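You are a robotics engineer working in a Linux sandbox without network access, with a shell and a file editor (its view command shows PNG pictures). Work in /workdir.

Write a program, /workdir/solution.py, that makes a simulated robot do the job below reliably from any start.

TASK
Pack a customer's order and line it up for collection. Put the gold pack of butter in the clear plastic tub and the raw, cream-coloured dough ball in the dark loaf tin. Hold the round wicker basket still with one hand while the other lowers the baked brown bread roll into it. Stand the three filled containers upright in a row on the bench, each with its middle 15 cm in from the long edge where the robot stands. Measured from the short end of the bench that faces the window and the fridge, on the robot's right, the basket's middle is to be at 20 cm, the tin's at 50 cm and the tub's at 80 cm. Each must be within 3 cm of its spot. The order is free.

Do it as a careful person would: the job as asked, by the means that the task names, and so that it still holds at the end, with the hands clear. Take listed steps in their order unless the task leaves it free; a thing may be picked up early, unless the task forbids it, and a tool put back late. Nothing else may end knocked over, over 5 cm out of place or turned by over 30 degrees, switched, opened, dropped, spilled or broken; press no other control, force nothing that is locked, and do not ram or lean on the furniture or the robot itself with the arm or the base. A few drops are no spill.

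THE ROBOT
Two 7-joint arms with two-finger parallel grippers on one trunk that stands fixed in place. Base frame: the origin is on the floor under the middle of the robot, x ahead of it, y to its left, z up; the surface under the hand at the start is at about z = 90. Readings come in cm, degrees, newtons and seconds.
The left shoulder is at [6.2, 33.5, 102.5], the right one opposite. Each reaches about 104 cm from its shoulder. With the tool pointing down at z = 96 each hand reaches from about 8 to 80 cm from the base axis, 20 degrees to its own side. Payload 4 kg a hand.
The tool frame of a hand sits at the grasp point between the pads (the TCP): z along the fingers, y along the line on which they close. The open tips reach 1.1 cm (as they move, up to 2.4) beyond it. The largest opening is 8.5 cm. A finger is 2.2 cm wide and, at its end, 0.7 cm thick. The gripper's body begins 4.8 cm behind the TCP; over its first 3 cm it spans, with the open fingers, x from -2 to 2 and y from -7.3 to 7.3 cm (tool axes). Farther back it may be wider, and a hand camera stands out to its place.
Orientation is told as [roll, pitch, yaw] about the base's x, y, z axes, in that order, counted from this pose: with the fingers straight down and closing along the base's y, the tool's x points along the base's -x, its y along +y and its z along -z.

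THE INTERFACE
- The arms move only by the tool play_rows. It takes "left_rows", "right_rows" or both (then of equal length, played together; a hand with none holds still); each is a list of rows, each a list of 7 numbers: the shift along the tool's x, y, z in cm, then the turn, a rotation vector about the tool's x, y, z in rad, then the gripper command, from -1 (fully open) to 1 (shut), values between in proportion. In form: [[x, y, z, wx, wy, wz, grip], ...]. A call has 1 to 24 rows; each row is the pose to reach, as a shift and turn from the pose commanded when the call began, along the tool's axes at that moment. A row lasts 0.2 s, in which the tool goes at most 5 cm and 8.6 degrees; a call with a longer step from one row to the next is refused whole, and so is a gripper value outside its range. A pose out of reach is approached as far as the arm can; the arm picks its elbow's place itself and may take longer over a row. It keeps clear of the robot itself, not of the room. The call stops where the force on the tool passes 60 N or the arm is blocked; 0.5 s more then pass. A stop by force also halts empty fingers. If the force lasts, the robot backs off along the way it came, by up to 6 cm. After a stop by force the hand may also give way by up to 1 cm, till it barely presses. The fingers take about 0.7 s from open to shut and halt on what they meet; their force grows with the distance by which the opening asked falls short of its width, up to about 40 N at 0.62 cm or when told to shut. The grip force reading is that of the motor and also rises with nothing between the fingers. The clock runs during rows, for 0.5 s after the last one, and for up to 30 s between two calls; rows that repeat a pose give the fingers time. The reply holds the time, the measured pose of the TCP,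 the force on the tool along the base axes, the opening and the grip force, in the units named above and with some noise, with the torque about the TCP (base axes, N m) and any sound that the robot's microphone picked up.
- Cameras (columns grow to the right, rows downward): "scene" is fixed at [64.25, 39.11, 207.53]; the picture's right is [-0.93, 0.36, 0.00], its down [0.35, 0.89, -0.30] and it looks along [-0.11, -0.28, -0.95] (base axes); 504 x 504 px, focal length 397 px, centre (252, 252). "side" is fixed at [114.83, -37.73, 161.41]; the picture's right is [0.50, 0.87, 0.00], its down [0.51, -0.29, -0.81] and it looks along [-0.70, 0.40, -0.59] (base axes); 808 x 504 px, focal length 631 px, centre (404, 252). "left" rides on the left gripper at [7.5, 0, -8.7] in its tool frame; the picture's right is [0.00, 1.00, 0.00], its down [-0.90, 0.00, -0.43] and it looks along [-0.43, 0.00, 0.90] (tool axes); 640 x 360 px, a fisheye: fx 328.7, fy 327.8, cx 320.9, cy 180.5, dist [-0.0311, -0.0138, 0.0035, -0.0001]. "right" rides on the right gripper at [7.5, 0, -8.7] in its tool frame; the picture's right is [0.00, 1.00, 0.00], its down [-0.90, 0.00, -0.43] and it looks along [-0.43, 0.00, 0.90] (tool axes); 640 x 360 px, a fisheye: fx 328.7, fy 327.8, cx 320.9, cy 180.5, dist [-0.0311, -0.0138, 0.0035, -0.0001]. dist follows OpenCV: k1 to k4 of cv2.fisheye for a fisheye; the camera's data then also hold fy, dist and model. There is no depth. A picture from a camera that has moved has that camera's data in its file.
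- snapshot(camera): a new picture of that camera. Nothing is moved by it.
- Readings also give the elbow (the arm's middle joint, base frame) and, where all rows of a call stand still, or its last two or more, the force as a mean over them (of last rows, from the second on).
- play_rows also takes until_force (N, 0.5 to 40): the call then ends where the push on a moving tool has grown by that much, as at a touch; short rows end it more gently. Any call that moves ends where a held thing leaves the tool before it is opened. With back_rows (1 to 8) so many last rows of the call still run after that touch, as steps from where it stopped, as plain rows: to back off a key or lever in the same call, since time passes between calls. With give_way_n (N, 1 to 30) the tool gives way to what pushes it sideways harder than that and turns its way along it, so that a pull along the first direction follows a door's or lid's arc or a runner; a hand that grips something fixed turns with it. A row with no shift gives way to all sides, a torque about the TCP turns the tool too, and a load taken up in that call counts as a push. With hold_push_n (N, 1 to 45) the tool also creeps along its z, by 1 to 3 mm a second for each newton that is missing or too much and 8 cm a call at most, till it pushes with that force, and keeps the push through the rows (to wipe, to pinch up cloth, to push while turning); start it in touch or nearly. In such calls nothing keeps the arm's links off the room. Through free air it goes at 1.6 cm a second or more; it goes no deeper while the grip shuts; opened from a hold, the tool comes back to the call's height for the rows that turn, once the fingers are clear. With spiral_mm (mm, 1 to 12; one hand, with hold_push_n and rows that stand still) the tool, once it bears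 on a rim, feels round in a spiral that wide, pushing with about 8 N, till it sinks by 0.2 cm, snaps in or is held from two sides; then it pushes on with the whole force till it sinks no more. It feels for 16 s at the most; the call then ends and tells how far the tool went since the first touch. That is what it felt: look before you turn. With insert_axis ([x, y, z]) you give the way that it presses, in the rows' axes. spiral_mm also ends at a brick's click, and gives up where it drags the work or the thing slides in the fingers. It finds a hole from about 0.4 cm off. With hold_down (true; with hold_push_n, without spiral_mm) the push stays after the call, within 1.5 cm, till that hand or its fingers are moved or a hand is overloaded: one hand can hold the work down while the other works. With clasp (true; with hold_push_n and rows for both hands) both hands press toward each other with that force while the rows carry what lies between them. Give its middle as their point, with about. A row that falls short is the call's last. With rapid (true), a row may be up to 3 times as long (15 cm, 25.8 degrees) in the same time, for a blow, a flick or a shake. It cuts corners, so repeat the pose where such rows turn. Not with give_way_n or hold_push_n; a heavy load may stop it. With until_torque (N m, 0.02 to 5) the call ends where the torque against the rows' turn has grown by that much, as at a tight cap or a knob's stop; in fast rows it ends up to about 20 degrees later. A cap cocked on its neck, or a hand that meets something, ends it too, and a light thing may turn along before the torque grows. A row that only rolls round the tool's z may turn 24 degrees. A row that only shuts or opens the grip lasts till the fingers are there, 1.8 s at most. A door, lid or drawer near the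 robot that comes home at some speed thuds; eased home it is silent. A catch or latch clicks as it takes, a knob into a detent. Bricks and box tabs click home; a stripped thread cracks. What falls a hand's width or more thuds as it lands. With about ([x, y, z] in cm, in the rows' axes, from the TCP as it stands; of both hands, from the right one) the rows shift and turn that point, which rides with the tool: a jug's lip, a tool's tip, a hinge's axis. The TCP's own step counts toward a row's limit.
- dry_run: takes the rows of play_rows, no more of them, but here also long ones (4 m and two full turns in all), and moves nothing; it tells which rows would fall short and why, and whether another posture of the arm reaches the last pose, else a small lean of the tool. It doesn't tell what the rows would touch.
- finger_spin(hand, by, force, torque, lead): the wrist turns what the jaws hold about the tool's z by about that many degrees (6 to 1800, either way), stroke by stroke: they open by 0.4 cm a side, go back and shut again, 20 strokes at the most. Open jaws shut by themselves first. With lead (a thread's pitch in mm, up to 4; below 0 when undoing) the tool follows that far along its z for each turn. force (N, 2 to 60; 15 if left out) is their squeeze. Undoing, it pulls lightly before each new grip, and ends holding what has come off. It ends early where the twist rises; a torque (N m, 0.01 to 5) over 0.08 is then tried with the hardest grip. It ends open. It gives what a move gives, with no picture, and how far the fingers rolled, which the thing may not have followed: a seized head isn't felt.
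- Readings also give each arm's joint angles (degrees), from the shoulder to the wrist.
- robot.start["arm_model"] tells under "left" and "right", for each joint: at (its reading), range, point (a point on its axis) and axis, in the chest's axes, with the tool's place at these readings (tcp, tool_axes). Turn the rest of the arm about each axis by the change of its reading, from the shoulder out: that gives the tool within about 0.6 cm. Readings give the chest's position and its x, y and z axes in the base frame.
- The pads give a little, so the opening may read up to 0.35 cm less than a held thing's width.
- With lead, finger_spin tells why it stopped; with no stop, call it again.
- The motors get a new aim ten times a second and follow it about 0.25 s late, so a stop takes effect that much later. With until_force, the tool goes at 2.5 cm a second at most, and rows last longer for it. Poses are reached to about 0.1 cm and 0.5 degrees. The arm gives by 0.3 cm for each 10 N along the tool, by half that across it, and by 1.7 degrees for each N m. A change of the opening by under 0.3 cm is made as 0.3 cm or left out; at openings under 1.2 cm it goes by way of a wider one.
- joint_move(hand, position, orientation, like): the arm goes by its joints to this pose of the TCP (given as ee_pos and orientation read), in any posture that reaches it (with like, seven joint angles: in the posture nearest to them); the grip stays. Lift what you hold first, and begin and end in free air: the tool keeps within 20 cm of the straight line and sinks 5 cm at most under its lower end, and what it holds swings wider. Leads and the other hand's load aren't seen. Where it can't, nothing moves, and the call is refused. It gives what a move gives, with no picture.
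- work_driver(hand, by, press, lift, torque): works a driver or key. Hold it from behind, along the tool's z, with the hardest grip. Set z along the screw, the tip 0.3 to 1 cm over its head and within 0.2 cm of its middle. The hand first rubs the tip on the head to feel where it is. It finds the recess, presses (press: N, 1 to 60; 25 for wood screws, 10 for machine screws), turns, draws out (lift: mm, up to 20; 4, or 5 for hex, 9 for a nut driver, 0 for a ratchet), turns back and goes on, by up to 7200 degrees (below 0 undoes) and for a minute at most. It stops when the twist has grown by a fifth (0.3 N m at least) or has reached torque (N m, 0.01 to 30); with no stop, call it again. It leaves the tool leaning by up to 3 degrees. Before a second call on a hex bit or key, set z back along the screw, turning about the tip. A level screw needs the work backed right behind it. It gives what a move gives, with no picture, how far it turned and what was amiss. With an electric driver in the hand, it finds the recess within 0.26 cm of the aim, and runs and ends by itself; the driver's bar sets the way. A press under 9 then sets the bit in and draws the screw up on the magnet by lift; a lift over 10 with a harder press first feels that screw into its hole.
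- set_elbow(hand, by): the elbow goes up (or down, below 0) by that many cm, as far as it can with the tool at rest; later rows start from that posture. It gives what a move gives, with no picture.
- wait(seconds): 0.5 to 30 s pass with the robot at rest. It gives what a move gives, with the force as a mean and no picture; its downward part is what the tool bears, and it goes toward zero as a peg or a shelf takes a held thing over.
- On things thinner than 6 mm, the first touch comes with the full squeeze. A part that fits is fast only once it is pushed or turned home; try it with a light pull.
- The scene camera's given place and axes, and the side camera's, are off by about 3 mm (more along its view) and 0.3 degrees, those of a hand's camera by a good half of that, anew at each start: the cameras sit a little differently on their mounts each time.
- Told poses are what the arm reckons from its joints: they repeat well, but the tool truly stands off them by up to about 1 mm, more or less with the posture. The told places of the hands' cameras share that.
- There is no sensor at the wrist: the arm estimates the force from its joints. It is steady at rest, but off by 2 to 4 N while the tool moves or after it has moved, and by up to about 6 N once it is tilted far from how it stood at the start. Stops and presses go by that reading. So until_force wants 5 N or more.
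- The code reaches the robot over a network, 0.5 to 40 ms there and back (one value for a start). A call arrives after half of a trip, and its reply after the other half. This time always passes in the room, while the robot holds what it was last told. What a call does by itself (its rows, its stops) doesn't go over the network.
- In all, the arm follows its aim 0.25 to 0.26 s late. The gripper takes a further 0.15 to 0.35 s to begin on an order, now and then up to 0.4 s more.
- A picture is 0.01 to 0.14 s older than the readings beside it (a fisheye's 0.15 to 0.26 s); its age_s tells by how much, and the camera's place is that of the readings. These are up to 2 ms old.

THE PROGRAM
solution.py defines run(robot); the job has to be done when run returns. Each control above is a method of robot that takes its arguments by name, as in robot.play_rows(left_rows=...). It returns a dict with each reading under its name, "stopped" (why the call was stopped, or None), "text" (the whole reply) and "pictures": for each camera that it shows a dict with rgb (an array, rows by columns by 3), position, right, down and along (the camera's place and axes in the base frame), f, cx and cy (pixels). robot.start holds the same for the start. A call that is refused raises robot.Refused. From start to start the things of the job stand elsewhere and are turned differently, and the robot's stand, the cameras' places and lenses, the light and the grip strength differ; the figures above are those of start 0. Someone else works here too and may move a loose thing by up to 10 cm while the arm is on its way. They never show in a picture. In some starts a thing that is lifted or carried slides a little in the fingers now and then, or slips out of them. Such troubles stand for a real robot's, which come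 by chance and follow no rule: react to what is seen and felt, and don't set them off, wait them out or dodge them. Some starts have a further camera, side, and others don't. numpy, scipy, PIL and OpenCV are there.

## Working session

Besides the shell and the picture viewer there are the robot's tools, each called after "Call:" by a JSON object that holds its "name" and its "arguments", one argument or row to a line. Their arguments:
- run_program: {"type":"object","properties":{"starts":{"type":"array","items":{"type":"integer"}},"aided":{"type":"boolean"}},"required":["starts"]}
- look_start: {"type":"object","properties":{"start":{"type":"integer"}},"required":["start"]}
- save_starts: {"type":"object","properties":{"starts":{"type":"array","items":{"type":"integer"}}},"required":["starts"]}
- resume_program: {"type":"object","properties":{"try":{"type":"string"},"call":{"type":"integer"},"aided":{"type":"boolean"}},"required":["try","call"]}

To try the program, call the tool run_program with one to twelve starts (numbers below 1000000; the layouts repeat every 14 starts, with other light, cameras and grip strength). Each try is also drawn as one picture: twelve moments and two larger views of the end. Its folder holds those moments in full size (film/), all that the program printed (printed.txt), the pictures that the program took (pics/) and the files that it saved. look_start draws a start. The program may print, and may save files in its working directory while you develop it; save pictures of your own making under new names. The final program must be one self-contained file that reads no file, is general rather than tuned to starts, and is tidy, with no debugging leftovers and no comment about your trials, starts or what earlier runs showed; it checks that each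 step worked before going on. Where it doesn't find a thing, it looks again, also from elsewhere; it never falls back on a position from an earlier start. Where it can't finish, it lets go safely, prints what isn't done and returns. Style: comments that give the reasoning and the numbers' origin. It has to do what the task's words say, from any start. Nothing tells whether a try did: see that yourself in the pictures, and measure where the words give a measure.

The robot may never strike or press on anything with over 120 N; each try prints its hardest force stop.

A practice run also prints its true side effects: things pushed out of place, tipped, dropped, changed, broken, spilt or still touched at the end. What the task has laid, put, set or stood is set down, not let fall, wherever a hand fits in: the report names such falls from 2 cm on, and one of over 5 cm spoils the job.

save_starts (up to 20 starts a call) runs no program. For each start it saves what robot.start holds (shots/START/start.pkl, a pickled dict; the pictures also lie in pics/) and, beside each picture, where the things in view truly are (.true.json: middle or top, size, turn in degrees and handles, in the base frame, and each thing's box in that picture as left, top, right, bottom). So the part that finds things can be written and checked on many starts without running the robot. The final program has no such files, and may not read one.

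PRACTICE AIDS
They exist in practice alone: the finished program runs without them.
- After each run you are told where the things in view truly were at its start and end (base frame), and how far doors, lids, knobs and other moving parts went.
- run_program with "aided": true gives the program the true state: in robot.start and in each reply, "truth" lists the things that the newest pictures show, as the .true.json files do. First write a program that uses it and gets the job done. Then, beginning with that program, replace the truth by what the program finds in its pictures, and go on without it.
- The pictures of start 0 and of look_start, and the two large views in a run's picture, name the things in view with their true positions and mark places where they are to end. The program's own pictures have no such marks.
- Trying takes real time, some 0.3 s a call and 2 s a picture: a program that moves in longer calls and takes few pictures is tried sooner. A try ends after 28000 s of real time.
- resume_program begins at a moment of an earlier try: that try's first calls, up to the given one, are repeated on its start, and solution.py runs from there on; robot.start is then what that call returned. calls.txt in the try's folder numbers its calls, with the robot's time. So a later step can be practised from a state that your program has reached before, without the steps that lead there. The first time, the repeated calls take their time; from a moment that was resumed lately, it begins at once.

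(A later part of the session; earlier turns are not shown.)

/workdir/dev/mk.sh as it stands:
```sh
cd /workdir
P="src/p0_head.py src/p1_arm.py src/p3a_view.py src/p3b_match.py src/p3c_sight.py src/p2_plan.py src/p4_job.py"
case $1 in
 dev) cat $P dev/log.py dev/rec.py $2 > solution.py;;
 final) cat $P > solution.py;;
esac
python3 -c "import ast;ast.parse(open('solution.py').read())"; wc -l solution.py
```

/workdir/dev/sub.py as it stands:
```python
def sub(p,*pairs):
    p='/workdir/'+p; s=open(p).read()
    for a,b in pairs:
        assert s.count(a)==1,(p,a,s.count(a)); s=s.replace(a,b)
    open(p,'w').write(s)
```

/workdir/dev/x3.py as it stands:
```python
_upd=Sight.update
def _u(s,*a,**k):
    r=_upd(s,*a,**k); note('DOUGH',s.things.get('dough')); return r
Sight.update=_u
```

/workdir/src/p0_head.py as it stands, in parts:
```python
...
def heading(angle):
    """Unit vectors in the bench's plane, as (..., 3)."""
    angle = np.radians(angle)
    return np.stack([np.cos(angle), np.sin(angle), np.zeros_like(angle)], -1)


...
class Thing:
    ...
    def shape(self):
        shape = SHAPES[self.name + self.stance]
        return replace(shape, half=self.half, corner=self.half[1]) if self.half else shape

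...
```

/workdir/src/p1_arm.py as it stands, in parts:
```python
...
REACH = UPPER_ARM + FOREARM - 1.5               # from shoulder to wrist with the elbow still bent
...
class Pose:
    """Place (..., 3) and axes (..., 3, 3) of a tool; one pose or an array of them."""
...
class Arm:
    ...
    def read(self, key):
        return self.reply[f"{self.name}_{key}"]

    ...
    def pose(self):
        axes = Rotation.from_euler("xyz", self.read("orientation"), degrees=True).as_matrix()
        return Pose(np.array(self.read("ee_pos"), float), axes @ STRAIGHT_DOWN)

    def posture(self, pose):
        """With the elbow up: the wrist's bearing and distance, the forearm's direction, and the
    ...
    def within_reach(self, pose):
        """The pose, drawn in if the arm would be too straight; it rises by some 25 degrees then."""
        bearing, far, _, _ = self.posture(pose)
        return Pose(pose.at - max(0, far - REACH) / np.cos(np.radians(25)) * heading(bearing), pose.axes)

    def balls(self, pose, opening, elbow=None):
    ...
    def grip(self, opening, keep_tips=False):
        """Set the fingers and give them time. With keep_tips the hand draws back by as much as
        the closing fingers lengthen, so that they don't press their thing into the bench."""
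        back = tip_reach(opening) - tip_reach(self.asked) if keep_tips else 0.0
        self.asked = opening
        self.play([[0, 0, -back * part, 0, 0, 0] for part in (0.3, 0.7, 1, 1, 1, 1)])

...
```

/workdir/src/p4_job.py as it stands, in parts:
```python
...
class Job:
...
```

```bash
cd /workdir; for s in 35 162 149; do echo == $s; grep -v "^    \|look\|DOUGH" runs/049_start$s/log.txt | sed 's/J \[[^]]*\]//' | awk '/STEP/{st=$0} {buf[NR]=$0} /Trying/{print st; for(i=NR-8;i<=NR;i++) print buf[i]}' | cut -c1-190; grep "STEP" runs/049_start$s/log.txt; done
```

```text
== 35
STEP l butter>tub (55 11 y163 l16)>(69 23 y90 l16) m4.1
  . 260.9 l 13 [68.64, 26.6, 106.71] F [-0.1, -0.6, -0.7] o 8.48 0.1    
  . 265.7 l 14 [52.03, 11.76, 106.4] F [1.4, -0.3, -2.0] o 8.01 0.0    
  . 268.5 l 4 [53.77, 11.39, 99.66] F [0.2, -0.7, -1.1] o 8.01 0.1    
  . 271.8 l 1 [53.97, 11.71, 99.63] F [0.3, 0.1, -0.9] o 8.01 0.1    
  . 274.7 l 7 [55.47, 11.17, 93.87] F [1.0, 1.7, -1.8] o 8.01 0.1  {'until_force': 8.0}  
  . 277.0 l 6 [55.46, 11.13, 93.9] F [1.3, 1.4, -1.7] o 6.19 18.6    
  . 279.1 l 9 [55.52, 11.19, 105.52] F [-0.7, 0.1, -1.4] o 5.56 0.1   stopped in row 9 (left hand): the held thing left the tool; the commanded pose is now the measured one 
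  . 282.2 l 6 [55.52, 11.19, 105.52] F [-0.4, 0.1, -1.5] o 5.15 0.0    
Trying anew: stopped in row 9 (left hand): the held thing left the tool; the commanded pose is now the measured one.
STEP r basket (59 -44 y-90 l15)>(42 -41 y-90 l15) m8.4
STEP l roll>basket (41 -28 y135 l32)>(50 -41 y140 l40) m6.3 hold(51 -50 y-170 l15)
STEP r tin (58 -20 y-180 l22)>(50 -17 y-180 l22) m8.4
STEP r dough>tin (83 -18 y-199 l32)>(50 -11 y-90 l32) m3.2
STEP l tub (64 17 y90 l8)>(60 23 y90 l8) m8.4
STEP l butter>tub (55 11 y163 l16)>(69 23 y90 l16) m4.1
STEP l butter>tub (56 11 y158 l16)>(69 23 y90 l16) m3.5
STEP l tub (61 23 y270 l8)>(42 19 y270 l8) m8.4
== 162
STEP l butter>tub (64 34 y179 l0)>(40 24 y88 l0) m6.5
  . 287.8 l 8 [39.59, 24.07, 107.56] F [-0.6, 0.7, -2.0] o 8.52 0.0    
  . 292.7 l 14 [64.13, 33.87, 106.96] F [-1.2, -0.6, -2.1] o 8.04 0.1    
  . 295.4 l 4 [64.25, 34.72, 99.9] F [0.0, 1.4, -0.7] o 8.04 0.1    
  . 298.3 l 1 [64.15, 34.85, 99.93] F [-0.5, 0.4, -1.9] o 8.04 0.2    
  . 301.2 l 7 [64.17, 34.72, 93.86] F [-0.3, 1.0, -0.3] o 8.04 0.1  {'until_force': 8.0}  
  . 303.5 l 6 [64.14, 34.78, 93.89] F [0.5, 1.5, 0.4] o 6.2 15.8    
  . 305.9 l 9 [64.27, 34.79, 106.1] F [0.4, 0.4, -1.8] o 5.56 0.0   stopped in row 9 (left hand): the held thing left the tool; the commanded pose is now the measured one [('heard', 'thud')]
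  . 308.9 l 6 [64.28, 34.79, 106.09] F [0.3, 0.4, -2.1] o 5.08 0.0    
Trying anew: stopped in row 9 (left hand): the held thing left the tool; the commanded pose is now the measured one.
STEP l butter>tub (64 34 y182 l0)>(40 24 y88 l0) m6.5
  . 321.2 l 8 [39.69, 24.09, 107.46] F [-0.1, -0.1, -2.3] o 8.52 0.1    
  . 326.4 l 14 [63.78, 34.3, 107.01] F [0.0, 0.2, -2.6] o 8.04 0.1    
  . 329.1 l 4 [64.01, 34.75, 99.82] F [1.5, 0.6, -2.6] o 8.04 0.1    
  . 332.0 l 1 [64.02, 34.61, 99.96] F [1.7, 0.3, -3.6] o 8.04 0.0    
  . 334.9 l 7 [63.93, 34.77, 93.8] F [0.9, -1.1, -1.3] o 8.04 0.1  {'until_force': 8.0}  
  . 337.2 l 6 [63.91, 34.74, 93.95] F [1.2, -0.2, 0.7] o 6.36 26.3    
  . 340.0 l 9 [64.12, 34.75, 105.99] F [1.1, -0.7, -0.7] o 5.32 0.1   stopped in row 9 (left hand): the held thing left the tool; the commanded pose is now the measured one [('heard', 'thud'
  . 343.1 l 6 [64.1, 34.74, 105.99] F [1.0, -0.7, -0.7] o 5.12 0.0    
Trying anew: stopped in row 9 (left hand): the held thing left the tool; the commanded pose is now the measured one.
STEP r roll>basket (37 -25 y-270 l24)>(55 -18 y-240 l24) m9.3 hold(47 -15 y250 l15)
STEP r basket (49 -12 y-130 l15)>(33 -30 y-130 l15) m7.3
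STEP l tin (44 7 y180 l22)>(40 0 y180 l22) m8.4
STEP r dough>tin (74 -13 y-214 l24)>(40 -5 y-270 l24) m4.5
STEP l tub (54 22 y270 l8)>(32 24 y270 l8) m8.4
STEP l butter>tub (64 34 y179 l0)>(40 24 y88 l0) m6.5
STEP l butter>tub (64 34 y182 l0)>(40 24 y88 l0) m6.5
STEP l butter>tub (64 34 y190 l0)>(40 24 y269 l0) m6.3
== 149
STEP l butter>tub (64 41 y144 l0)>(45 19 y179 l0) m6.6
  . 294.6 l 21 [45.49, 19.35, 107.47] F [0.0, 0.5, 0.6] o 8.53 0.0    
  . 298.3 l 9 [63.58, 41.37, 106.91] F [-0.4, 0.8, -0.4] o 8.04 0.0    
  . 301.2 l 4 [63.6, 41.19, 99.9] F [0.8, -0.3, -0.8] o 8.04 0.1    
  . 304.3 l 1 [63.49, 41.26, 99.83] F [-0.3, -0.4, -2.5] o 8.04 0.1    
  . 307.3 l 7 [63.59, 41.25, 93.97] F [-0.3, -0.1, 0.0] o 8.04 0.0  {'until_force': 8.0}  
  . 309.4 l 6 [63.61, 41.28, 94.01] F [-0.7, -1.1, 0.0] o 6.32 24.5    
  . 310.8 l 9 [63.58, 41.23, 100.49] F [0.9, -1.3, 0.6] o 5.27 0.0   stopped in row 5 (left hand): the held thing left the tool; the commanded pose is now the measured one 
  . 313.8 l 6 [63.59, 41.25, 100.45] F [0.0, -0.5, -0.1] o 5.12 0.0    
Trying anew: stopped in row 5 (left hand): the held thing left the tool; the commanded pose is now the measured one.
STEP r roll>basket (40 -32 y-285 l24)>(61 -28 y-260 l24) m8.8 hold(53 -25 y68 l21)
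STEP r basket (53 -31 y-250 l15)>(37 -43 y-250 l15) m6.7
STEP r tin (57 -13 y-180 l22)>(45 -16 y-180 l22) m8.4
STEP r dough>tin (78 -18 y-207 l24)>(45 -10 y-270 l24) m5.1
STEP l tub (60 24 y81 l8)>(38 20 y90 l8) m8.4
STEP l butter>tub (64 41 y144 l0)>(45 19 y179 l0) m6.6
STEP l butter>tub (63 41 y149 l0)>(45 20 y179 l0) m6.6
```

```bash
cd /workdir; python3 - <<'EOF'
exec(open('dev/sub.py').read())
sub('src/p1_arm.py',
('''        """The pose, drawn in if the arm would be too straight; it rises by some 25 degrees then."""
        bearing, far, _, _ = self.posture(pose)
        return Pose(pose.at - max(0, far - REACH) / np.cos(np.radians(25)) * heading(bearing), pose.axes)
''','''        """The pose, drawn in toward the shoulder where the arm would be too straight."""
        bearing, far, _, _ = self.posture(pose)
        by = max(0, far - REACH) / np.cos(np.radians(25))   # the slope of the outstretched arm
        return Pose(pose.at - by * heading(bearing), pose.axes)
'''))
EOF
cat dev/x3.py > dev/x5.py; cat >> dev/x5.py <<'EOF'
_co=Job.close_on
def _c2(s,arm,thing):
    if thing.name!='dough': return _co(s,arm,thing)
    for more in (-0.8,0,0.4,0.8,1.2): arm.grip(thing.shape.squeeze-more,keep_tips=True)
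Job.close_on=_c2
EOF
sh dev/mk.sh dev dev/x5.py
```

```text
1657 solution.py
```

Call:
{"name": "run_program", "arguments": {
  "starts": [0,2,3]
}}

```text
start 0: the program ran to its end; ended at 409 s after 281 calls; force stops 0; side effects: none; picture: runs/050_start0/film.png
truly, at the start (base frame, cm): butter pack middle [47.1, 59.6, 92.0], turned 167.0 degrees; dough tub middle [63.3, 31.8, 95.0], turned -91.0 degrees; bench top top [91.0, 53.0, 90.0], turned 180.0 degrees; dough ball middle [73.2, -7.9, 92.1]; loaf tin middle [52.5, -2.7, 93.5], turned 180.0 degrees; proving basket middle [57.0, -23.0, 93.2], turned 180.0 degrees; bread roll middle [39.7, -31.1, 92.3]
truly, at the end (base frame, cm): butter pack middle [40.0, 29.2, 92.4], turned 176.0 degrees; dough tub middle [40.0, 29.4, 95.0], turned -90.0 degrees; bench top top [91.0, 53.0, 90.0], turned 180.0 degrees; dough ball middle [40.3, -0.7, 93.3]; loaf tin middle [40.2, -0.6, 93.5], turned 180.0 degrees; proving basket middle [39.6, -30.5, 93.2], turned -178.0 degrees; bread roll middle [40.0, -30.4, 92.9]; bowl scraper middle [45.0, 49.7, 90.2], turned 180.0 degrees
truly, parts that move: kitchen scale tare button slides from 0 (shut) to 2 (open) mm: -0 at the start, -0 to -0 on the way, -0 at the end
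Trying anew: stopped in row 8 (left hand): the held thing left the tool; the commanded pose is now the measured one.

start 2: the program ran to its end; ended at 347 s after 252 calls; force stops 0; side effects: none; picture: runs/050_start2/film.png
truly, at the start (base frame, cm): butter pack middle [53.2, 34.6, 92.0], turned -170.0 degrees; dough tub middle [65.3, 16.6, 95.0], turned 78.0 degrees; dough ball middle [83.2, -12.9, 92.1]; loaf tin middle [57.0, -2.0, 93.5], turned 180.0 degrees; proving basket middle [60.9, -30.7, 93.2], turned -166.0 degrees; bread roll middle [42.1, -31.1, 92.3]
truly, at the end (base frame, cm): butter pack middle [49.8, 24.0, 92.4], turned -179.0 degrees; dough tub middle [49.9, 24.0, 95.0], turned 90.0 degrees; dough ball middle [50.0, -6.1, 93.3]; loaf tin middle [50.1, -6.2, 93.5], turned 180.0 degrees; proving basket middle [49.9, -36.1, 93.2], turned -164.0 degrees; bread roll middle [49.9, -36.2, 92.9]; bowl scraper middle [55.0, 44.7, 90.2], turned 180.0 degrees

start 3: the program ran to its end; ended at 439 s after 299 calls; force stops 0; side effects: none; picture: runs/050_start3/film.png
truly, at the start (base frame, cm): butter pack middle [42.2, 19.0, 92.0], turned 111.0 degrees; dough tub middle [64.5, 31.5, 95.0], turned -92.0 degrees; dough ball middle [78.2, -12.9, 92.1]; loaf tin middle [52.0, -2.9, 93.5], turned 180.0 degrees; proving basket middle [61.0, -20.4, 93.2], turned -4.0 degrees; bread roll middle [37.7, -34.2, 92.3]
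truly, at the end (base frame, cm): butter pack middle [45.0, 24.3, 92.4], turned 180.0 degrees; dough tub middle [45.0, 24.3, 95.0], turned -90.0 degrees; bench top top [96.0, 48.0, 90.0], turned 180.0 degrees; dough ball middle [45.0, -5.6, 93.6]; loaf tin middle [45.2, -5.6, 93.5], turned 179.0 degrees; proving basket middle [44.9, -35.8, 93.2], turned 0.0 degrees; bread roll middle [45.2, -35.8, 92.9]; bowl scraper middle [50.0, 44.7, 90.2], turned 180.0 degrees
Trying anew: the basket stands otherwise than was planned for.
Trying anew: stopped in row 8 (right hand): the held thing left the tool; the commanded pose is now the measured one.
```

```bash
cd /workdir; for s in 0 2 3; do echo == $s; awk '/STEP/{on=($0~/dough>tin/)} /Trying/ || on && (/until_force/ || /STEP/ || (/^  \./ && $0 !~ /o 8\.[45]/))' runs/050_start$s/log.txt | sed 's/J \[[^]]*\]//' | cut -c1-170; done;  for s in 0 3; do grep -v "^    \|look\|DOUGH" runs/050_start$s/log.txt | sed 's/J \[[^]]*\]//' | awk '/STEP/{st=$0} {buf[NR]=$0} /Trying.*left the/{print st; for(i=NR-4;i<NR;i++) print buf[i]}' | cut -c1-150; done; cat dev/fin.py; cd dev; python3 fin.py $(cd ../runs; ls -d 050_* 049_start5 049_start162 049_start149)
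```

```text
== 0
STEP l dough>tin (73 -8 y143 l24)>(40 -0 y90 l24) m6.4
  . 217.1 l 7 [73.41, -8.0, 91.86] F [-0.7, 0.0, 1.1] o 8.52 0.1  {'until_force': 6.0}  
  . 218.8 l 6 [73.08, -7.87, 92.62] F [-0.7, -0.4, 1.3] o 6.09 6.1    
  . 221.7 l 6 [73.05, -7.82, 92.78] F [-2.0, 0.8, 1.5] o 5.2 3.2    
  . 223.6 l 6 [73.04, -7.82, 92.86] F [-1.7, 0.9, 3.1] o 4.76 6.1    
  . 226.0 l 6 [73.01, -7.8, 92.91] F [-0.1, 0.8, 2.2] o 4.4 3.1    
  . 228.1 l 6 [73.02, -7.79, 92.95] F [0.8, 0.6, 2.2] o 4.08 3.7    
  . 230.2 l 8 [72.86, -7.55, 103.75] F [0.5, 1.7, -2.1] o 4.08 3.0    
  . 233.6 l 14 [40.2, -0.44, 103.89] F [1.3, -0.3, -2.2] o 4.05 3.6    
  . 235.7 l 1 [40.2, -0.46, 103.84] F [-0.3, -0.5, -1.1] o 4.05 3.2    
  . 240.2 l 12 [40.3, -0.43, 93.99] F [-0.5, 0.5, 0.2] o 4.08 3.5  {'until_force': 6.0}  
Trying anew: stopped in row 8 (left hand): the held thing left the tool; the commanded pose is now the measured one.
== 2
STEP r dough>tin (83 -13 y-207 l32)>(50 -7 y-90 l32) m2.8
  . 198.4 r 7 [83.11, -13.13, 92.05] F [-0.5, -1.6, -0.7] o 8.51 0.0  {'until_force': 6.0}  
  . 200.8 r 6 [82.76, -12.94, 92.69] F [1.3, -1.1, -2.3] o 6.12 1.0    
  . 202.8 r 6 [82.68, -12.9, 92.85] F [1.4, -2.1, -0.5] o 5.27 5.2    
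  . 204.9 r 6 [82.67, -12.89, 92.97] F [0.7, -1.5, -0.2] o 4.72 5.7    
  . 207.6 r 6 [82.61, -12.84, 92.99] F [1.0, -1.5, -0.4] o 4.45 4.3    
  . 210.0 r 6 [82.58, -12.82, 93.06] F [0.3, -2.0, 0.1] o 4.12 4.1    
  . 212.1 r 8 [81.44, -13.48, 103.74] F [0.8, -1.0, -4.6] o 4.12 3.2    
  . 216.2 r 17 [50.04, -6.68, 103.76] F [-1.7, -1.0, -3.2] o 4.09 3.1    
  . 218.2 r 1 [50.1, -6.68, 103.81] F [-1.3, -0.4, -3.4] o 4.09 3.1    
  . 222.6 r 11 [50.08, -6.72, 93.97] F [-1.2, 0.0, 0.6] o 4.12 3.9  {'until_force': 6.0}  
== 3
Trying anew: the basket stands otherwise than was planned for.
STEP r dough>tin (78 -13 y-203 l32)>(45 -6 y-90 l32) m3.2
  . 223.1 r 7 [78.26, -12.96, 92.01] F [1.3, -0.6, 2.4] o 8.53 0.0  {'until_force': 6.0}  
  . 224.8 r 6 [77.87, -12.81, 92.63] F [2.7, 0.2, 1.3] o 6.15 3.9    
  . 227.1 r 6 [77.83, -12.71, 92.84] F [4.2, -0.6, 1.2] o 5.28 5.2    
  . 229.3 r 6 [77.81, -12.71, 92.91] F [3.2, 0.2, 1.1] o 4.92 4.5    
  . 231.4 r 6 [77.81, -12.74, 92.98] F [2.4, -1.4, 2.7] o 4.47 5.9    
  . 233.5 r 6 [77.78, -12.74, 93.04] F [2.3, -1.0, 2.4] o 4.12 6.3    
  . 235.9 r 8 [77.89, -12.68, 103.76] F [1.7, -0.2, 2.6] o 3.95 0.1   stopped in row 8 (right hand): the held thing left the tool; the commanded pose is now the measured 
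  . 239.1 r 6 [77.89, -12.69, 103.76] F [1.7, -0.3, 2.5] o 3.48 0.1    
Trying anew: stopped in row 8 (right hand): the held thing left the tool; the commanded pose is now the measured one.
STEP r dough>tin (80 -13 y-202 l24)>(45 -6 y-90 l24) m3.5
  . 279.6 r 7 [80.93, -12.47, 92.02] F [1.8, -0.2, -0.3] o 8.53 0.0  {'until_force': 6.0}  
  . 281.4 r 6 [80.63, -12.45, 92.66] F [3.9, -0.5, -0.5] o 6.05 0.2    
  . 283.7 r 6 [80.58, -12.4, 92.83] F [2.9, 0.3, 0.9] o 5.12 1.5    
  . 285.9 r 6 [80.54, -12.37, 92.91] F [3.3, -0.1, 1.5] o 4.75 2.5    
  . 287.8 r 6 [80.54, -12.38, 92.95] F [3.5, -0.4, 1.4] o 4.35 3.6    
  . 289.9 r 6 [80.48, -12.36, 93.01] F [4.0, 0.2, 2.5] o 4.05 1.5    
  . 292.2 r 8 [80.03, -12.56, 103.7] F [3.2, 1.0, -1.7] o 4.05 1.8    
  . 296.0 r 15 [44.87, -5.97, 104.0] F [2.2, 0.1, -2.6] o 4.05 1.4    
  . 298.1 r 1 [44.93, -5.69, 103.82] F [1.4, 1.1, -2.8] o 4.05 2.1    
  . 302.9 r 11 [45.01, -5.73, 94.36] F [3.6, 0.1, 0.5] o 4.05 2.4  {'until_force': 6.0} stopped in row 11 (right hand): the force on the tool changed by as much as was as
STEP l butter>tub (47 59 y170 l0)>(40 29 y179 l0) m5.7
  . 308.5 l 7 [47.08, 59.36, 93.76] F [-0.5, 0.8, 0.2] o 8.04 0.1  {'until_force': 8.0}  
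  . 310.8 l 6 [47.08, 59.4, 93.94] F [0.2, 1.1, 2.6] o 6.32 38.6    
  . 313.1 l 9 [47.06, 59.34, 104.36] F [-0.6, 1.1, 0.4] o 5.56 0.0   stopped in row 8 (left hand): the held thing left the tool; the commanded pose is
  . 316.0 l 6 [47.09, 59.34, 104.36] F [-0.5, 1.3, 0.2] o 5.08 0.1    
STEP r dough>tin (78 -13 y-203 l32)>(45 -6 y-90 l32) m3.2
  . 231.4 r 6 [77.81, -12.74, 92.98] F [2.4, -1.4, 2.7] o 4.47 5.9    
  . 233.5 r 6 [77.78, -12.74, 93.04] F [2.3, -1.0, 2.4] o 4.12 6.3    
  . 235.9 r 8 [77.89, -12.68, 103.76] F [1.7, -0.2, 2.6] o 3.95 0.1   stopped in row 8 (right hand): the held thing left the tool; the commanded pose 
  . 239.1 r 6 [77.89, -12.69, 103.76] F [1.7, -0.3, 2.5] o 3.48 0.1    
import sys,glob,os
from PIL import Image, ImageDraw
runs=sys.argv[1:]; W=Image.new('RGB',(4*420,((len(runs)+3)//4)*420))
for i,r in enumerate(runs):
    f=sorted(glob.glob('/workdir/runs/%s/film/*.png'%r))[-1]; im=Image.open(f).convert('RGB'); im.thumbnail((420,420)); ImageDraw.Draw(im).text((4,4),r,fill=(255,0,0)); W.paste(im,(420*(i%4),420*(i//4)))
W.save('/workdir/tmp/a.png')
```

View /workdir/tmp/a.png

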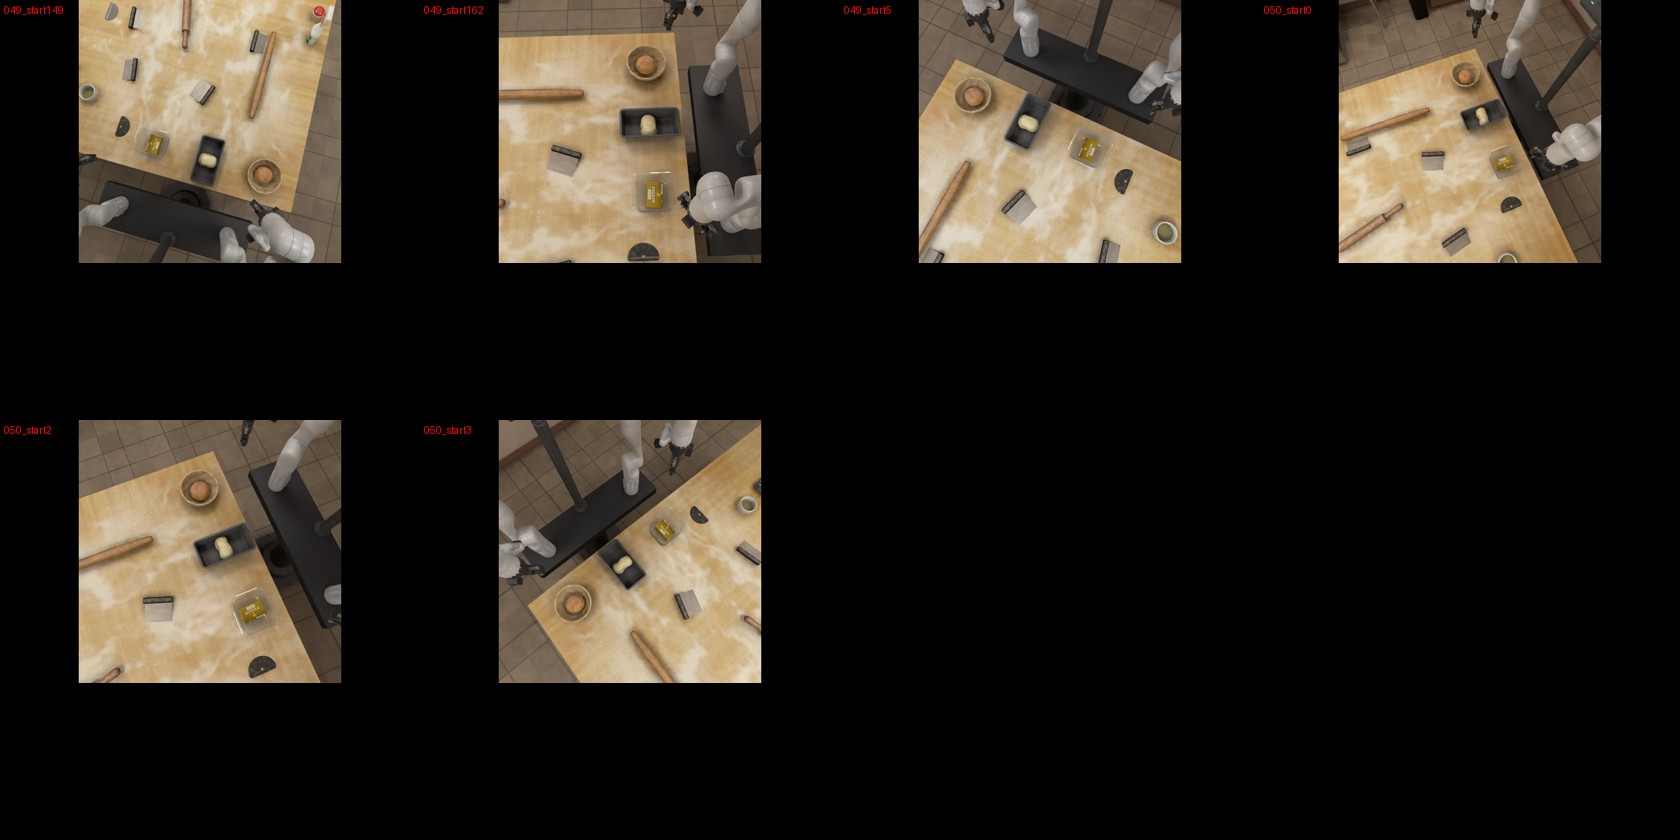

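```bash
cd /workdir; sh dev/mk.sh final; cp solution.py tmp/final_e.py; rm -rf tmp/src_e; cp -r src tmp/src_e; awk 'length>105' solution.py; python3 -m pyflakes solution.py 2>&1 | head; grep -n "open(\|pickle\|truth\|start [0-9]" solution.py
```

```text
1594 solution.py
python3.13: No module named pyflakes
```

Call:
{"name": "run_program", "arguments": {
  "starts": [164,165,166,167,168,169,170,171,172,173,174,175]
}}

```text
start 164: the program ran to its end; ended at 371 s after 250 calls; force stops 0; side effects: none; picture: runs/051_start164/film.png
truly, at the start (base frame, cm): butter pack middle [30.6, 15.9, 92.0], turned -123.0 degrees; dough tub middle [63.8, 30.4, 95.0], turned -44.0 degrees; bench top top [91.0, 48.0, 90.0], turned -180.0 degrees; dough ball middle [73.2, -12.9, 92.1]; loaf tin middle [48.0, -7.2, 93.5], turned -180.0 degrees; proving basket middle [57.0, -28.0, 93.2], turned -180.0 degrees; bread roll middle [36.1, -32.4, 92.3]; bowl scraper middle [45.0, 44.7, 90.2], turned -180.0 degrees
truly, at the end (base frame, cm): butter pack middle [40.3, 24.3, 92.4], turned -89.0 degrees; dough tub middle [40.2, 24.4, 95.0], turned 0.0 degrees; bench top top [91.0, 48.0, 90.0], turned -180.0 degrees; dough ball middle [40.5, -5.8, 92.9]; loaf tin middle [40.1, -5.9, 93.5], turned -180.0 degrees; proving basket middle [40.4, -35.5, 93.2], turned -176.0 degrees; bread roll middle [40.5, -35.5, 93.0]; bowl scraper middle [45.0, 44.7, 90.2], turned -180.0 degrees

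start 165: the program ran to its end; ended at 472 s after 317 calls; force stops 0; side effects: none; picture: runs/051_start165/film.png
truly, at the start (base frame, cm): butter pack middle [30.8, 17.4, 92.0], turned 68.0 degrees; dough tub middle [66.3, 30.5, 95.0], turned 130.0 degrees; bench top top [91.0, 48.0, 90.0], turned 180.0 degrees; dough ball middle [73.2, -12.9, 92.1]; loaf tin middle [51.0, -6.4, 93.5], turned 180.0 degrees; proving basket middle [54.9, -27.9, 93.2], turned 107.0 degrees; bread roll middle [32.2, -26.2, 92.3]; bowl scraper middle [45.0, 44.7, 90.2], turned 180.0 degrees
truly, at the end (base frame, cm): butter pack middle [40.1, 24.0, 92.4], turned 1.0 degrees; dough tub middle [39.9, 24.3, 95.0], turned 90.0 degrees; bench top top [91.0, 48.0, 90.0], turned 180.0 degrees; dough ball middle [39.6, -6.0, 92.9]; loaf tin middle [39.8, -5.9, 93.5], turned 180.0 degrees; proving basket middle [39.4, -35.7, 93.2], turned 104.0 degrees; bread roll middle [39.8, -35.5, 92.9]; bowl scraper middle [45.0, 44.7, 90.2], turned 180.0 degrees
Trying anew: stopped in row 10 (left hand): the held thing left the tool; the commanded pose is now the measured one.
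Trying anew: the butter stands otherwise than was planned for.

start 166: the program ran to its end; ended at 485 s after 324 calls; force stops 0; side effects: none; picture: runs/051_start166/film.png
truly, at the start (base frame, cm): butter pack middle [33.4, 25.2, 92.0], turned -99.0 degrees; dough tub middle [62.0, 27.0, 95.0], turned 180.0 degrees; dough ball middle [73.2, -7.9, 92.1]; loaf tin middle [46.2, 4.3, 93.5], turned 180.0 degrees; proving basket middle [55.2, -28.8, 93.2], turned 86.0 degrees; bread roll middle [49.5, -8.8, 92.3]
truly, at the end (base frame, cm): butter pack middle [40.1, 29.5, 92.4], turned -90.0 degrees; dough tub middle [40.1, 29.5, 95.0], turned 180.0 degrees; bench top top [91.0, 53.0, 90.0], turned 180.0 degrees; dough ball middle [40.1, -0.4, 92.8]; loaf tin middle [40.1, -0.4, 93.5], turned 180.0 degrees; proving basket middle [39.5, -30.8, 93.2], turned 87.0 degrees; bread roll middle [39.4, -30.5, 92.9]; bowl scraper middle [45.0, 49.7, 90.2], turned 180.0 degrees
Trying anew: the basket stands otherwise than was planned for.
Trying anew: the right hand doesn't get to its pose.

start 167: the program ran to its end; ended at 363 s after 249 calls; force stops 0; side effects: none; picture: runs/051_start167/film.png
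truly, at the start (base frame, cm): butter pack middle [51.9, 28.0, 92.0], turned 114.0 degrees; dough tub middle [67.0, 22.0, 95.0], turned -180.0 degrees; dough ball middle [78.2, -12.9, 92.1]; loaf tin middle [57.1, -17.8, 93.5], turned -180.0 degrees; proving basket middle [60.0, -37.7, 93.2], turned 88.0 degrees; bread roll middle [38.4, -37.3, 92.3]
truly, at the end (base frame, cm): butter pack middle [45.1, 24.0, 92.4], turned 90.0 degrees; dough tub middle [44.9, 24.0, 95.0], turned -180.0 degrees; bench top top [96.0, 48.0, 90.0], turned -180.0 degrees; dough ball middle [45.0, -5.9, 92.8]; loaf tin middle [45.2, -5.9, 93.5], turned 180.0 degrees; proving basket middle [44.4, -35.9, 93.2], turned 92.0 degrees; bread roll middle [44.3, -35.9, 92.9]; bowl scraper middle [50.0, 44.7, 90.2], turned -180.0 degrees

start 168: the program ran to its end; ended at 357 s after 252 calls; force stops 0; side effects: none; picture: runs/051_start168/film.png
truly, at the start (base frame, cm): butter pack middle [47.1, 59.6, 92.0], turned 167.0 degrees; dough tub middle [63.3, 31.8, 95.0], turned -91.0 degrees; bench top top [91.0, 53.0, 90.0], turned 180.0 degrees; dough ball middle [73.2, -7.9, 92.1]; loaf tin middle [52.5, -2.7, 93.5], turned 180.0 degrees; proving basket middle [57.0, -23.0, 93.2], turned 180.0 degrees; bread roll middle [39.7, -31.1, 92.3]
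truly, at the end (base frame, cm): butter pack middle [39.9, 29.2, 92.4], turned -179.0 degrees; dough tub middle [39.8, 29.3, 95.0], turned -90.0 degrees; bench top top [91.0, 53.0, 90.0], turned 180.0 degrees; dough ball middle [39.8, -0.4, 92.8]; loaf tin middle [39.8, -0.5, 93.5], turned -180.0 degrees; proving basket middle [40.2, -31.1, 93.2], turned 176.0 degrees; bread roll middle [40.3, -31.0, 92.9]; bowl scraper middle [45.0, 49.7, 90.2], turned 180.0 degrees
truly, parts that move: kitchen scale tare button slides from 0 (shut) to 2 (open) mm: -0 at the start, -0 to -0 on the way, -0 at the end

start 169: the program ran to its end; ended at 373 s after 265 calls; force stops 0; side effects: none; picture: runs/051_start169/film.png
truly, at the start (base frame, cm): butter pack middle [42.6, 50.6, 92.0], turned 84.0 degrees; dough tub middle [62.5, 22.4, 95.0], turned 106.0 degrees; bench top top [91.0, 43.0, 90.0], turned 180.0 degrees; dough ball middle [73.2, -17.9, 92.1]; loaf tin middle [46.9, -9.8, 93.5], turned 180.0 degrees; proving basket middle [55.3, -33.4, 93.2], turned 91.0 degrees; bread roll middle [36.6, -34.2, 92.3]
truly, at the end (base frame, cm): butter pack middle [40.3, 19.8, 92.4], turned 0.0 degrees; dough tub middle [40.2, 19.6, 95.0], turned 90.0 degrees; bench top top [91.0, 43.0, 90.0], turned 180.0 degrees; dough ball middle [40.5, -10.0, 92.8]; loaf tin middle [40.4, -10.1, 93.5], turned 180.0 degrees; proving basket middle [40.1, -40.1, 93.2], turned 93.0 degrees; bread roll middle [39.7, -40.3, 92.9]; bowl scraper middle [45.0, 39.7, 90.2], turned 180.0 degrees
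Trying anew: the tin stands otherwise than was planned for.

start 170: the program ran to its end; ended at 366 s after 264 calls; force stops 0; side effects: none; picture: runs/051_start170/film.png
truly, at the start (base frame, cm): butter pack middle [53.2, 34.6, 92.0], turned -170.0 degrees; dough tub middle [65.3, 16.6, 95.0], turned 78.0 degrees; dough ball middle [83.2, -12.9, 92.1]; loaf tin middle [57.0, -2.0, 93.5], turned 180.0 degrees; proving basket middle [60.9, -30.7, 93.2], turned -166.0 degrees; bread roll middle [42.1, -31.1, 92.3]
truly, at the end (base frame, cm): butter pack middle [49.8, 24.0, 92.4], turned -180.0 degrees; dough tub middle [49.9, 24.0, 95.0], turned 90.0 degrees; dough ball middle [49.8, -6.3, 92.9]; loaf tin middle [49.9, -6.1, 93.5], turned -180.0 degrees; proving basket middle [49.3, -35.9, 93.2], turned -169.0 degrees; bread roll middle [49.4, -36.4, 92.9]; bowl scraper middle [55.0, 44.7, 90.2], turned 180.0 degrees
Trying anew: there is no room to take the dough as planned.

start 171: the program ran to its end; ended at 371 s after 250 calls; force stops 0; side effects: none; picture: runs/051_start171/film.png
truly, at the start (base frame, cm): butter pack middle [42.2, 19.0, 92.0], turned 111.0 degrees; dough tub middle [64.5, 31.5, 95.0], turned -92.0 degrees; bench top top [96.0, 48.0, 90.0], turned 180.0 degrees; dough ball middle [78.2, -12.9, 92.1]; loaf tin middle [52.0, -2.9, 93.5], turned 180.0 degrees; proving basket middle [61.0, -20.4, 93.2], turned -4.0 degrees; bread roll middle [37.7, -34.2, 92.3]; bowl scraper middle [50.0, 44.7, 90.2], turned 180.0 degrees
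truly, at the end (base frame, cm): butter pack middle [45.1, 24.3, 92.4], turned 180.0 degrees; dough tub middle [45.0, 24.3, 95.0], turned -90.0 degrees; bench top top [96.0, 48.0, 90.0], turned 180.0 degrees; dough ball middle [45.1, -5.6, 92.8]; loaf tin middle [45.3, -5.6, 93.5], turned 180.0 degrees; proving basket middle [44.7, -36.2, 93.2], turned -7.0 degrees; bread roll middle [44.8, -36.2, 92.9]; bowl scraper middle [50.0, 44.7, 90.2], turned 180.0 degrees

start 172: the program ran to its end; ended at 371 s after 252 calls; force stops 0; side effects: none; picture: runs/051_start172/film.png
truly, at the start (base frame, cm): butter pack middle [45.4, 35.1, 92.0], turned 135.0 degrees; dough tub middle [66.2, 26.2, 95.0], turned -4.0 degrees; dough ball middle [78.2, -12.9, 92.1]; loaf tin middle [54.8, -1.1, 93.5], turned 180.0 degrees; proving basket middle [57.4, -25.2, 93.2], turned 166.0 degrees; bread roll middle [36.1, -39.9, 92.3]
truly, at the end (base frame, cm): butter pack middle [44.9, 24.4, 92.4], turned 88.0 degrees; dough tub middle [44.9, 24.2, 95.0], turned 0.0 degrees; bench top top [96.0, 48.0, 90.0], turned 180.0 degrees; dough ball middle [44.8, -5.8, 92.9]; loaf tin middle [45.1, -5.6, 93.5], turned -180.0 degrees; proving basket middle [45.1, -36.3, 93.2], turned 160.0 degrees; bread roll middle [45.7, -36.3, 92.9]; bowl scraper middle [50.0, 44.7, 90.2], turned 180.0 degrees

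start 173: the program ran to its end; ended at 399 s after 269 calls; force stops 0; side effects: none; picture: runs/051_start173/film.png
truly, at the start (base frame, cm): butter pack middle [46.0, 49.4, 92.0], turned -6.0 degrees; dough tub middle [70.4, 24.5, 95.0], turned 67.0 degrees; bench top top [101.0, 43.0, 90.0], turned 180.0 degrees; dough ball middle [83.2, -17.9, 92.1]; loaf tin middle [53.7, -0.3, 93.5], turned 180.0 degrees; proving basket middle [62.3, -31.4, 93.2], turned -164.0 degrees; bread roll middle [40.0, -46.6, 92.3]; bowl scraper middle [55.0, 39.7, 90.2], turned 180.0 degrees
truly, at the end (base frame, cm): butter pack middle [50.1, 18.5, 92.4], turned 1.0 degrees; dough tub middle [50.0, 18.3, 95.0], turned 91.0 degrees; bench top top [101.0, 43.0, 90.0], turned 180.0 degrees; dough ball middle [50.1, -11.6, 92.9]; loaf tin middle [50.2, -11.5, 93.5], turned -180.0 degrees; proving basket middle [49.7, -41.7, 93.2], turned -164.0 degrees; bread roll middle [49.6, -41.7, 92.9]; bowl scraper middle [55.0, 39.7, 90.2], turned 180.0 degrees
truly, parts that move: kitchen scale tare button slides from 0 (shut) to 2 (open) mm: -0 at the start, -0 to -0 on the way, -0 at the end
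Trying anew: the tub stands otherwise than was planned for.

start 174: the program ran to its end; ended at 396 s after 255 calls; force stops 0; side effects: none; picture: runs/051_start174/film.png
truly, at the start (base frame, cm): butter pack middle [43.1, 29.0, 92.0], turned 138.0 degrees; dough tub middle [67.0, 22.0, 95.0], turned 180.0 degrees; dough ball middle [78.2, -12.9, 92.1]; loaf tin middle [56.0, -7.5, 93.5], turned 180.0 degrees; proving basket middle [64.6, -39.0, 93.2], turned 74.0 degrees; bread roll middle [37.1, -41.1, 92.3]
truly, at the end (base frame, cm): butter pack middle [44.9, 24.5, 92.4], turned 89.0 degrees; dough tub middle [44.9, 24.3, 95.0], turned 180.0 degrees; bench top top [96.0, 48.0, 90.0], turned 180.0 degrees; dough ball middle [45.3, -5.9, 92.9]; loaf tin middle [45.2, -5.8, 93.5], turned 180.0 degrees; proving basket middle [45.0, -35.6, 93.2], turned 76.0 degrees; bread roll middle [44.5, -35.7, 92.9]; bowl scraper middle [50.0, 44.7, 90.2], turned 180.0 degrees

start 175: the program ran to its end; ended at 419 s after 282 calls; force stops 0; side effects: none; picture: runs/051_start175/film.png
truly, at the start (base frame, cm): butter pack middle [55.4, 11.1, 92.0], turned 161.0 degrees; dough tub middle [72.0, 17.0, 95.0], turned 180.0 degrees; bench top top [101.0, 43.0, 90.0], turned 180.0 degrees; dough ball middle [83.2, -17.9, 92.1]; loaf tin middle [57.9, -13.4, 93.5], turned 180.0 degrees; proving basket middle [67.4, -44.3, 93.2], turned 22.0 degrees; bread roll middle [41.3, -28.2, 92.3]
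truly, at the end (base frame, cm): butter pack middle [49.9, 19.7, 92.4], turned 91.0 degrees; dough tub middle [49.9, 19.7, 95.0], turned -180.0 degrees; bench top top [101.0, 43.0, 90.0], turned 180.0 degrees; dough ball middle [50.0, -10.5, 92.8]; loaf tin middle [50.1, -10.5, 93.5], turned -180.0 degrees; proving basket middle [49.9, -40.7, 93.2], turned 20.0 degrees; bread roll middle [50.0, -40.8, 92.9]; bowl scraper middle [55.0, 39.7, 90.2], turned 180.0 degrees
```

```bash
cd /workdir/dev; python3 fin.py $(cd ../runs; ls -d 051_*); cd ..; awk '{print $1,$2,$4}' runs/051_start166/calls.txt | sed -n 25,150p | tr '\n' ';'; ls runs/051_start166/film; ls runs/051_start166/pics | grep png | tr '\n' ' '
```

```text
25 43.5 wait;26 43.5 snapshot;27 49.2 play_rows;28 52.9 wait;29 52.9 snapshot;30 52.9 snapshot;31 53.0 snapshot;32 53.0 snapshot;33 62.7 play_rows;34 64.0 play_rows;35 65.0 wait;36 65.0 snapshot;37 65.0 snapshot;38 66.5 play_rows;39 67.5 wait;40 67.5 snapshot;41 67.5 snapshot;42 71.3 play_rows;43 73.0 play_rows;44 74.1 play_rows;45 79.4 play_rows;46 80.7 play_rows;47 81.7 wait;48 81.7 snapshot;49 81.8 snapshot;50 81.8 snapshot;51 81.8 snapshot;52 90.1 play_rows;53 91.1 wait;54 91.1 snapshot;55 91.1 snapshot;56 92.5 play_rows;57 93.5 wait;58 93.5 snapshot;59 93.5 snapshot;60 95.4 play_rows;61 96.7 set_elbow;62 99.6 play_rows;63 101.9 play_rows;64 105.4 play_rows;65 106.1 play_rows;66 106.8 play_rows;67 108.5 play_rows;68 110.8 play_rows;69 113.0 play_rows;70 114.9 play_rows;71 116.5 play_rows;72 120.7 play_rows;73 124.1 play_rows;74 125.0 play_rows;75 126.0 wait;76 126.0 snapshot;77 126.1 snapshot;78 126.1 snapshot;79 126.2 snapshot;80 131.8 play_rows;81 132.8 wait;82 132.8 snapshot;83 136.1 play_rows;84 137.1 wait;85 137.1 snapshot;86 138.8 play_rows;87 141.5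 play_rows;88 142.5 wait;89 142.5 snapshot;90 145.8 play_rows;91 146.8 wait;92 146.8 snapshot;93 149.1 play_rows;94 150.1 wait;95 150.1 snapshot;96 150.1 snapshot;97 150.2 snapshot;98 150.2 snapshot;99 158.6 wait;100 158.6 snapshot;101 158.7 snapshot;102 158.7 snapshot;103 158.7 snapshot;104 168.3 play_rows;105 169.6 play_rows;106 170.6 wait;107 170.7 snapshot;108 170.7 snapshot;109 172.1 play_rows;110 173.1 wait;111 173.1 snapshot;112 173.1 snapshot;113 176.0 play_rows;114 176.8 set_elbow;115 179.8 play_rows;116 181.9 play_rows;117 187.9 play_rows;118 191.0 play_rows;119 192.1 wait;120 192.1 snapshot;121 192.1 snapshot;122 193.7 play_rows;123 194.7 wait;124 194.7 snapshot;125 194.7 snapshot;126 197.5 play_rows;127 200.4 play_rows;128 202.2 play_rows;129 203.9 play_rows;130 205.9 play_rows;131 209.5 play_rows;132 211.6 play_rows;133 213.7 play_rows;134 214.4 play_rows;135 215.4 wait;136 215.4 snapshot;137 215.4 snapshot;138 217.8 play_rows;139 219.6 play_rows;140 224.9 play_rows;141 228.5 play_rows;142 233.8 play_rows;143 235.1 play_rows;144 236.1 wait;145 236.1 snapshot;146 236.1 snapshot;147 236.2 snapshot;148 236.2 snapshot;149 245.0 play_rows;150 246.0 wait;00_0s.png
01_53s.png
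02_91s.png
03_141s.png
04_188s.png
05_248s.png
06_301s.png
07_324s.png
08_368s.png
09_402s.png
10_446s.png
11_485s.png
000_left.png 000_right.png 000_scene.png 000_side.png 003_left.png 007_left.png 011_right.png 015_right.png 018_scene.png 019_side.png 020_left.png 021_right.png 025_left.png 031_right.png 035_scene.png 036_side.png 037_left.png 038_right.png 043_right.png 044_scene.png 047_right.png 048_scene.png 057_scene.png 058_side.png 059_left.png 060_right.png 064_left.png 065_scene.png 068_left.png 069_scene.png 090_scene.png 091_side.png 092_left.png 093_right.png 097_left.png 100_left.png 105_right.png 108_right.png 112_scene.png 113_side.png 114_left.png 115_right.png 118_scene.png 119_side.png 120_left.png 121_right.png 126_right.png 127_scene.png 130_right.png 131_scene.png 140_left.png 141_scene.png 144_left.png 145_scene.png 157_left.png 158_scene.png 167_scene.png 168_side.png 169_left.png 170_right.png 173_right.png 174_scene.png 177_right.png 178_scene.png 190_right.png 191_scene.png 194_scene.png 195_side.png 196_left.png 197_right.png 200_left.png 201_scene.png 204_left.png 205_scene.png 217_left.png 218_scene.png 221_scene.png 222_side.png 223_left.png 224_right.png 227_left.png 228_scene.png 231_left.png 232_scene.png 235_left.png 236_scene.png 244_left.png 245_scene.png 252_left.png 253_scene.png 256_scene.png 257_side.png 258_left.png 259_right.png 263_left.png 264_scene.png 267_left.png 268_scene.png 271_left.png 272_scene.png 279_left.png 280_scene.png 287_left.png 288_scene.png 292_scene.png 293_side.png 294_left.png 295_right.png 299_left.png 300_scene.png 303_left.png 304_scene.png 315_left.png 316_scene.png 321_scene.png 322_side.png 323_left.png 324_right.png 327_left.png 330_left.png 334_right.png 337_right.png 340_scene.png 341_side.png 342_left.png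 343_right.png 345_scene.png 346_side.png 347_left.png 348_right.png 
```

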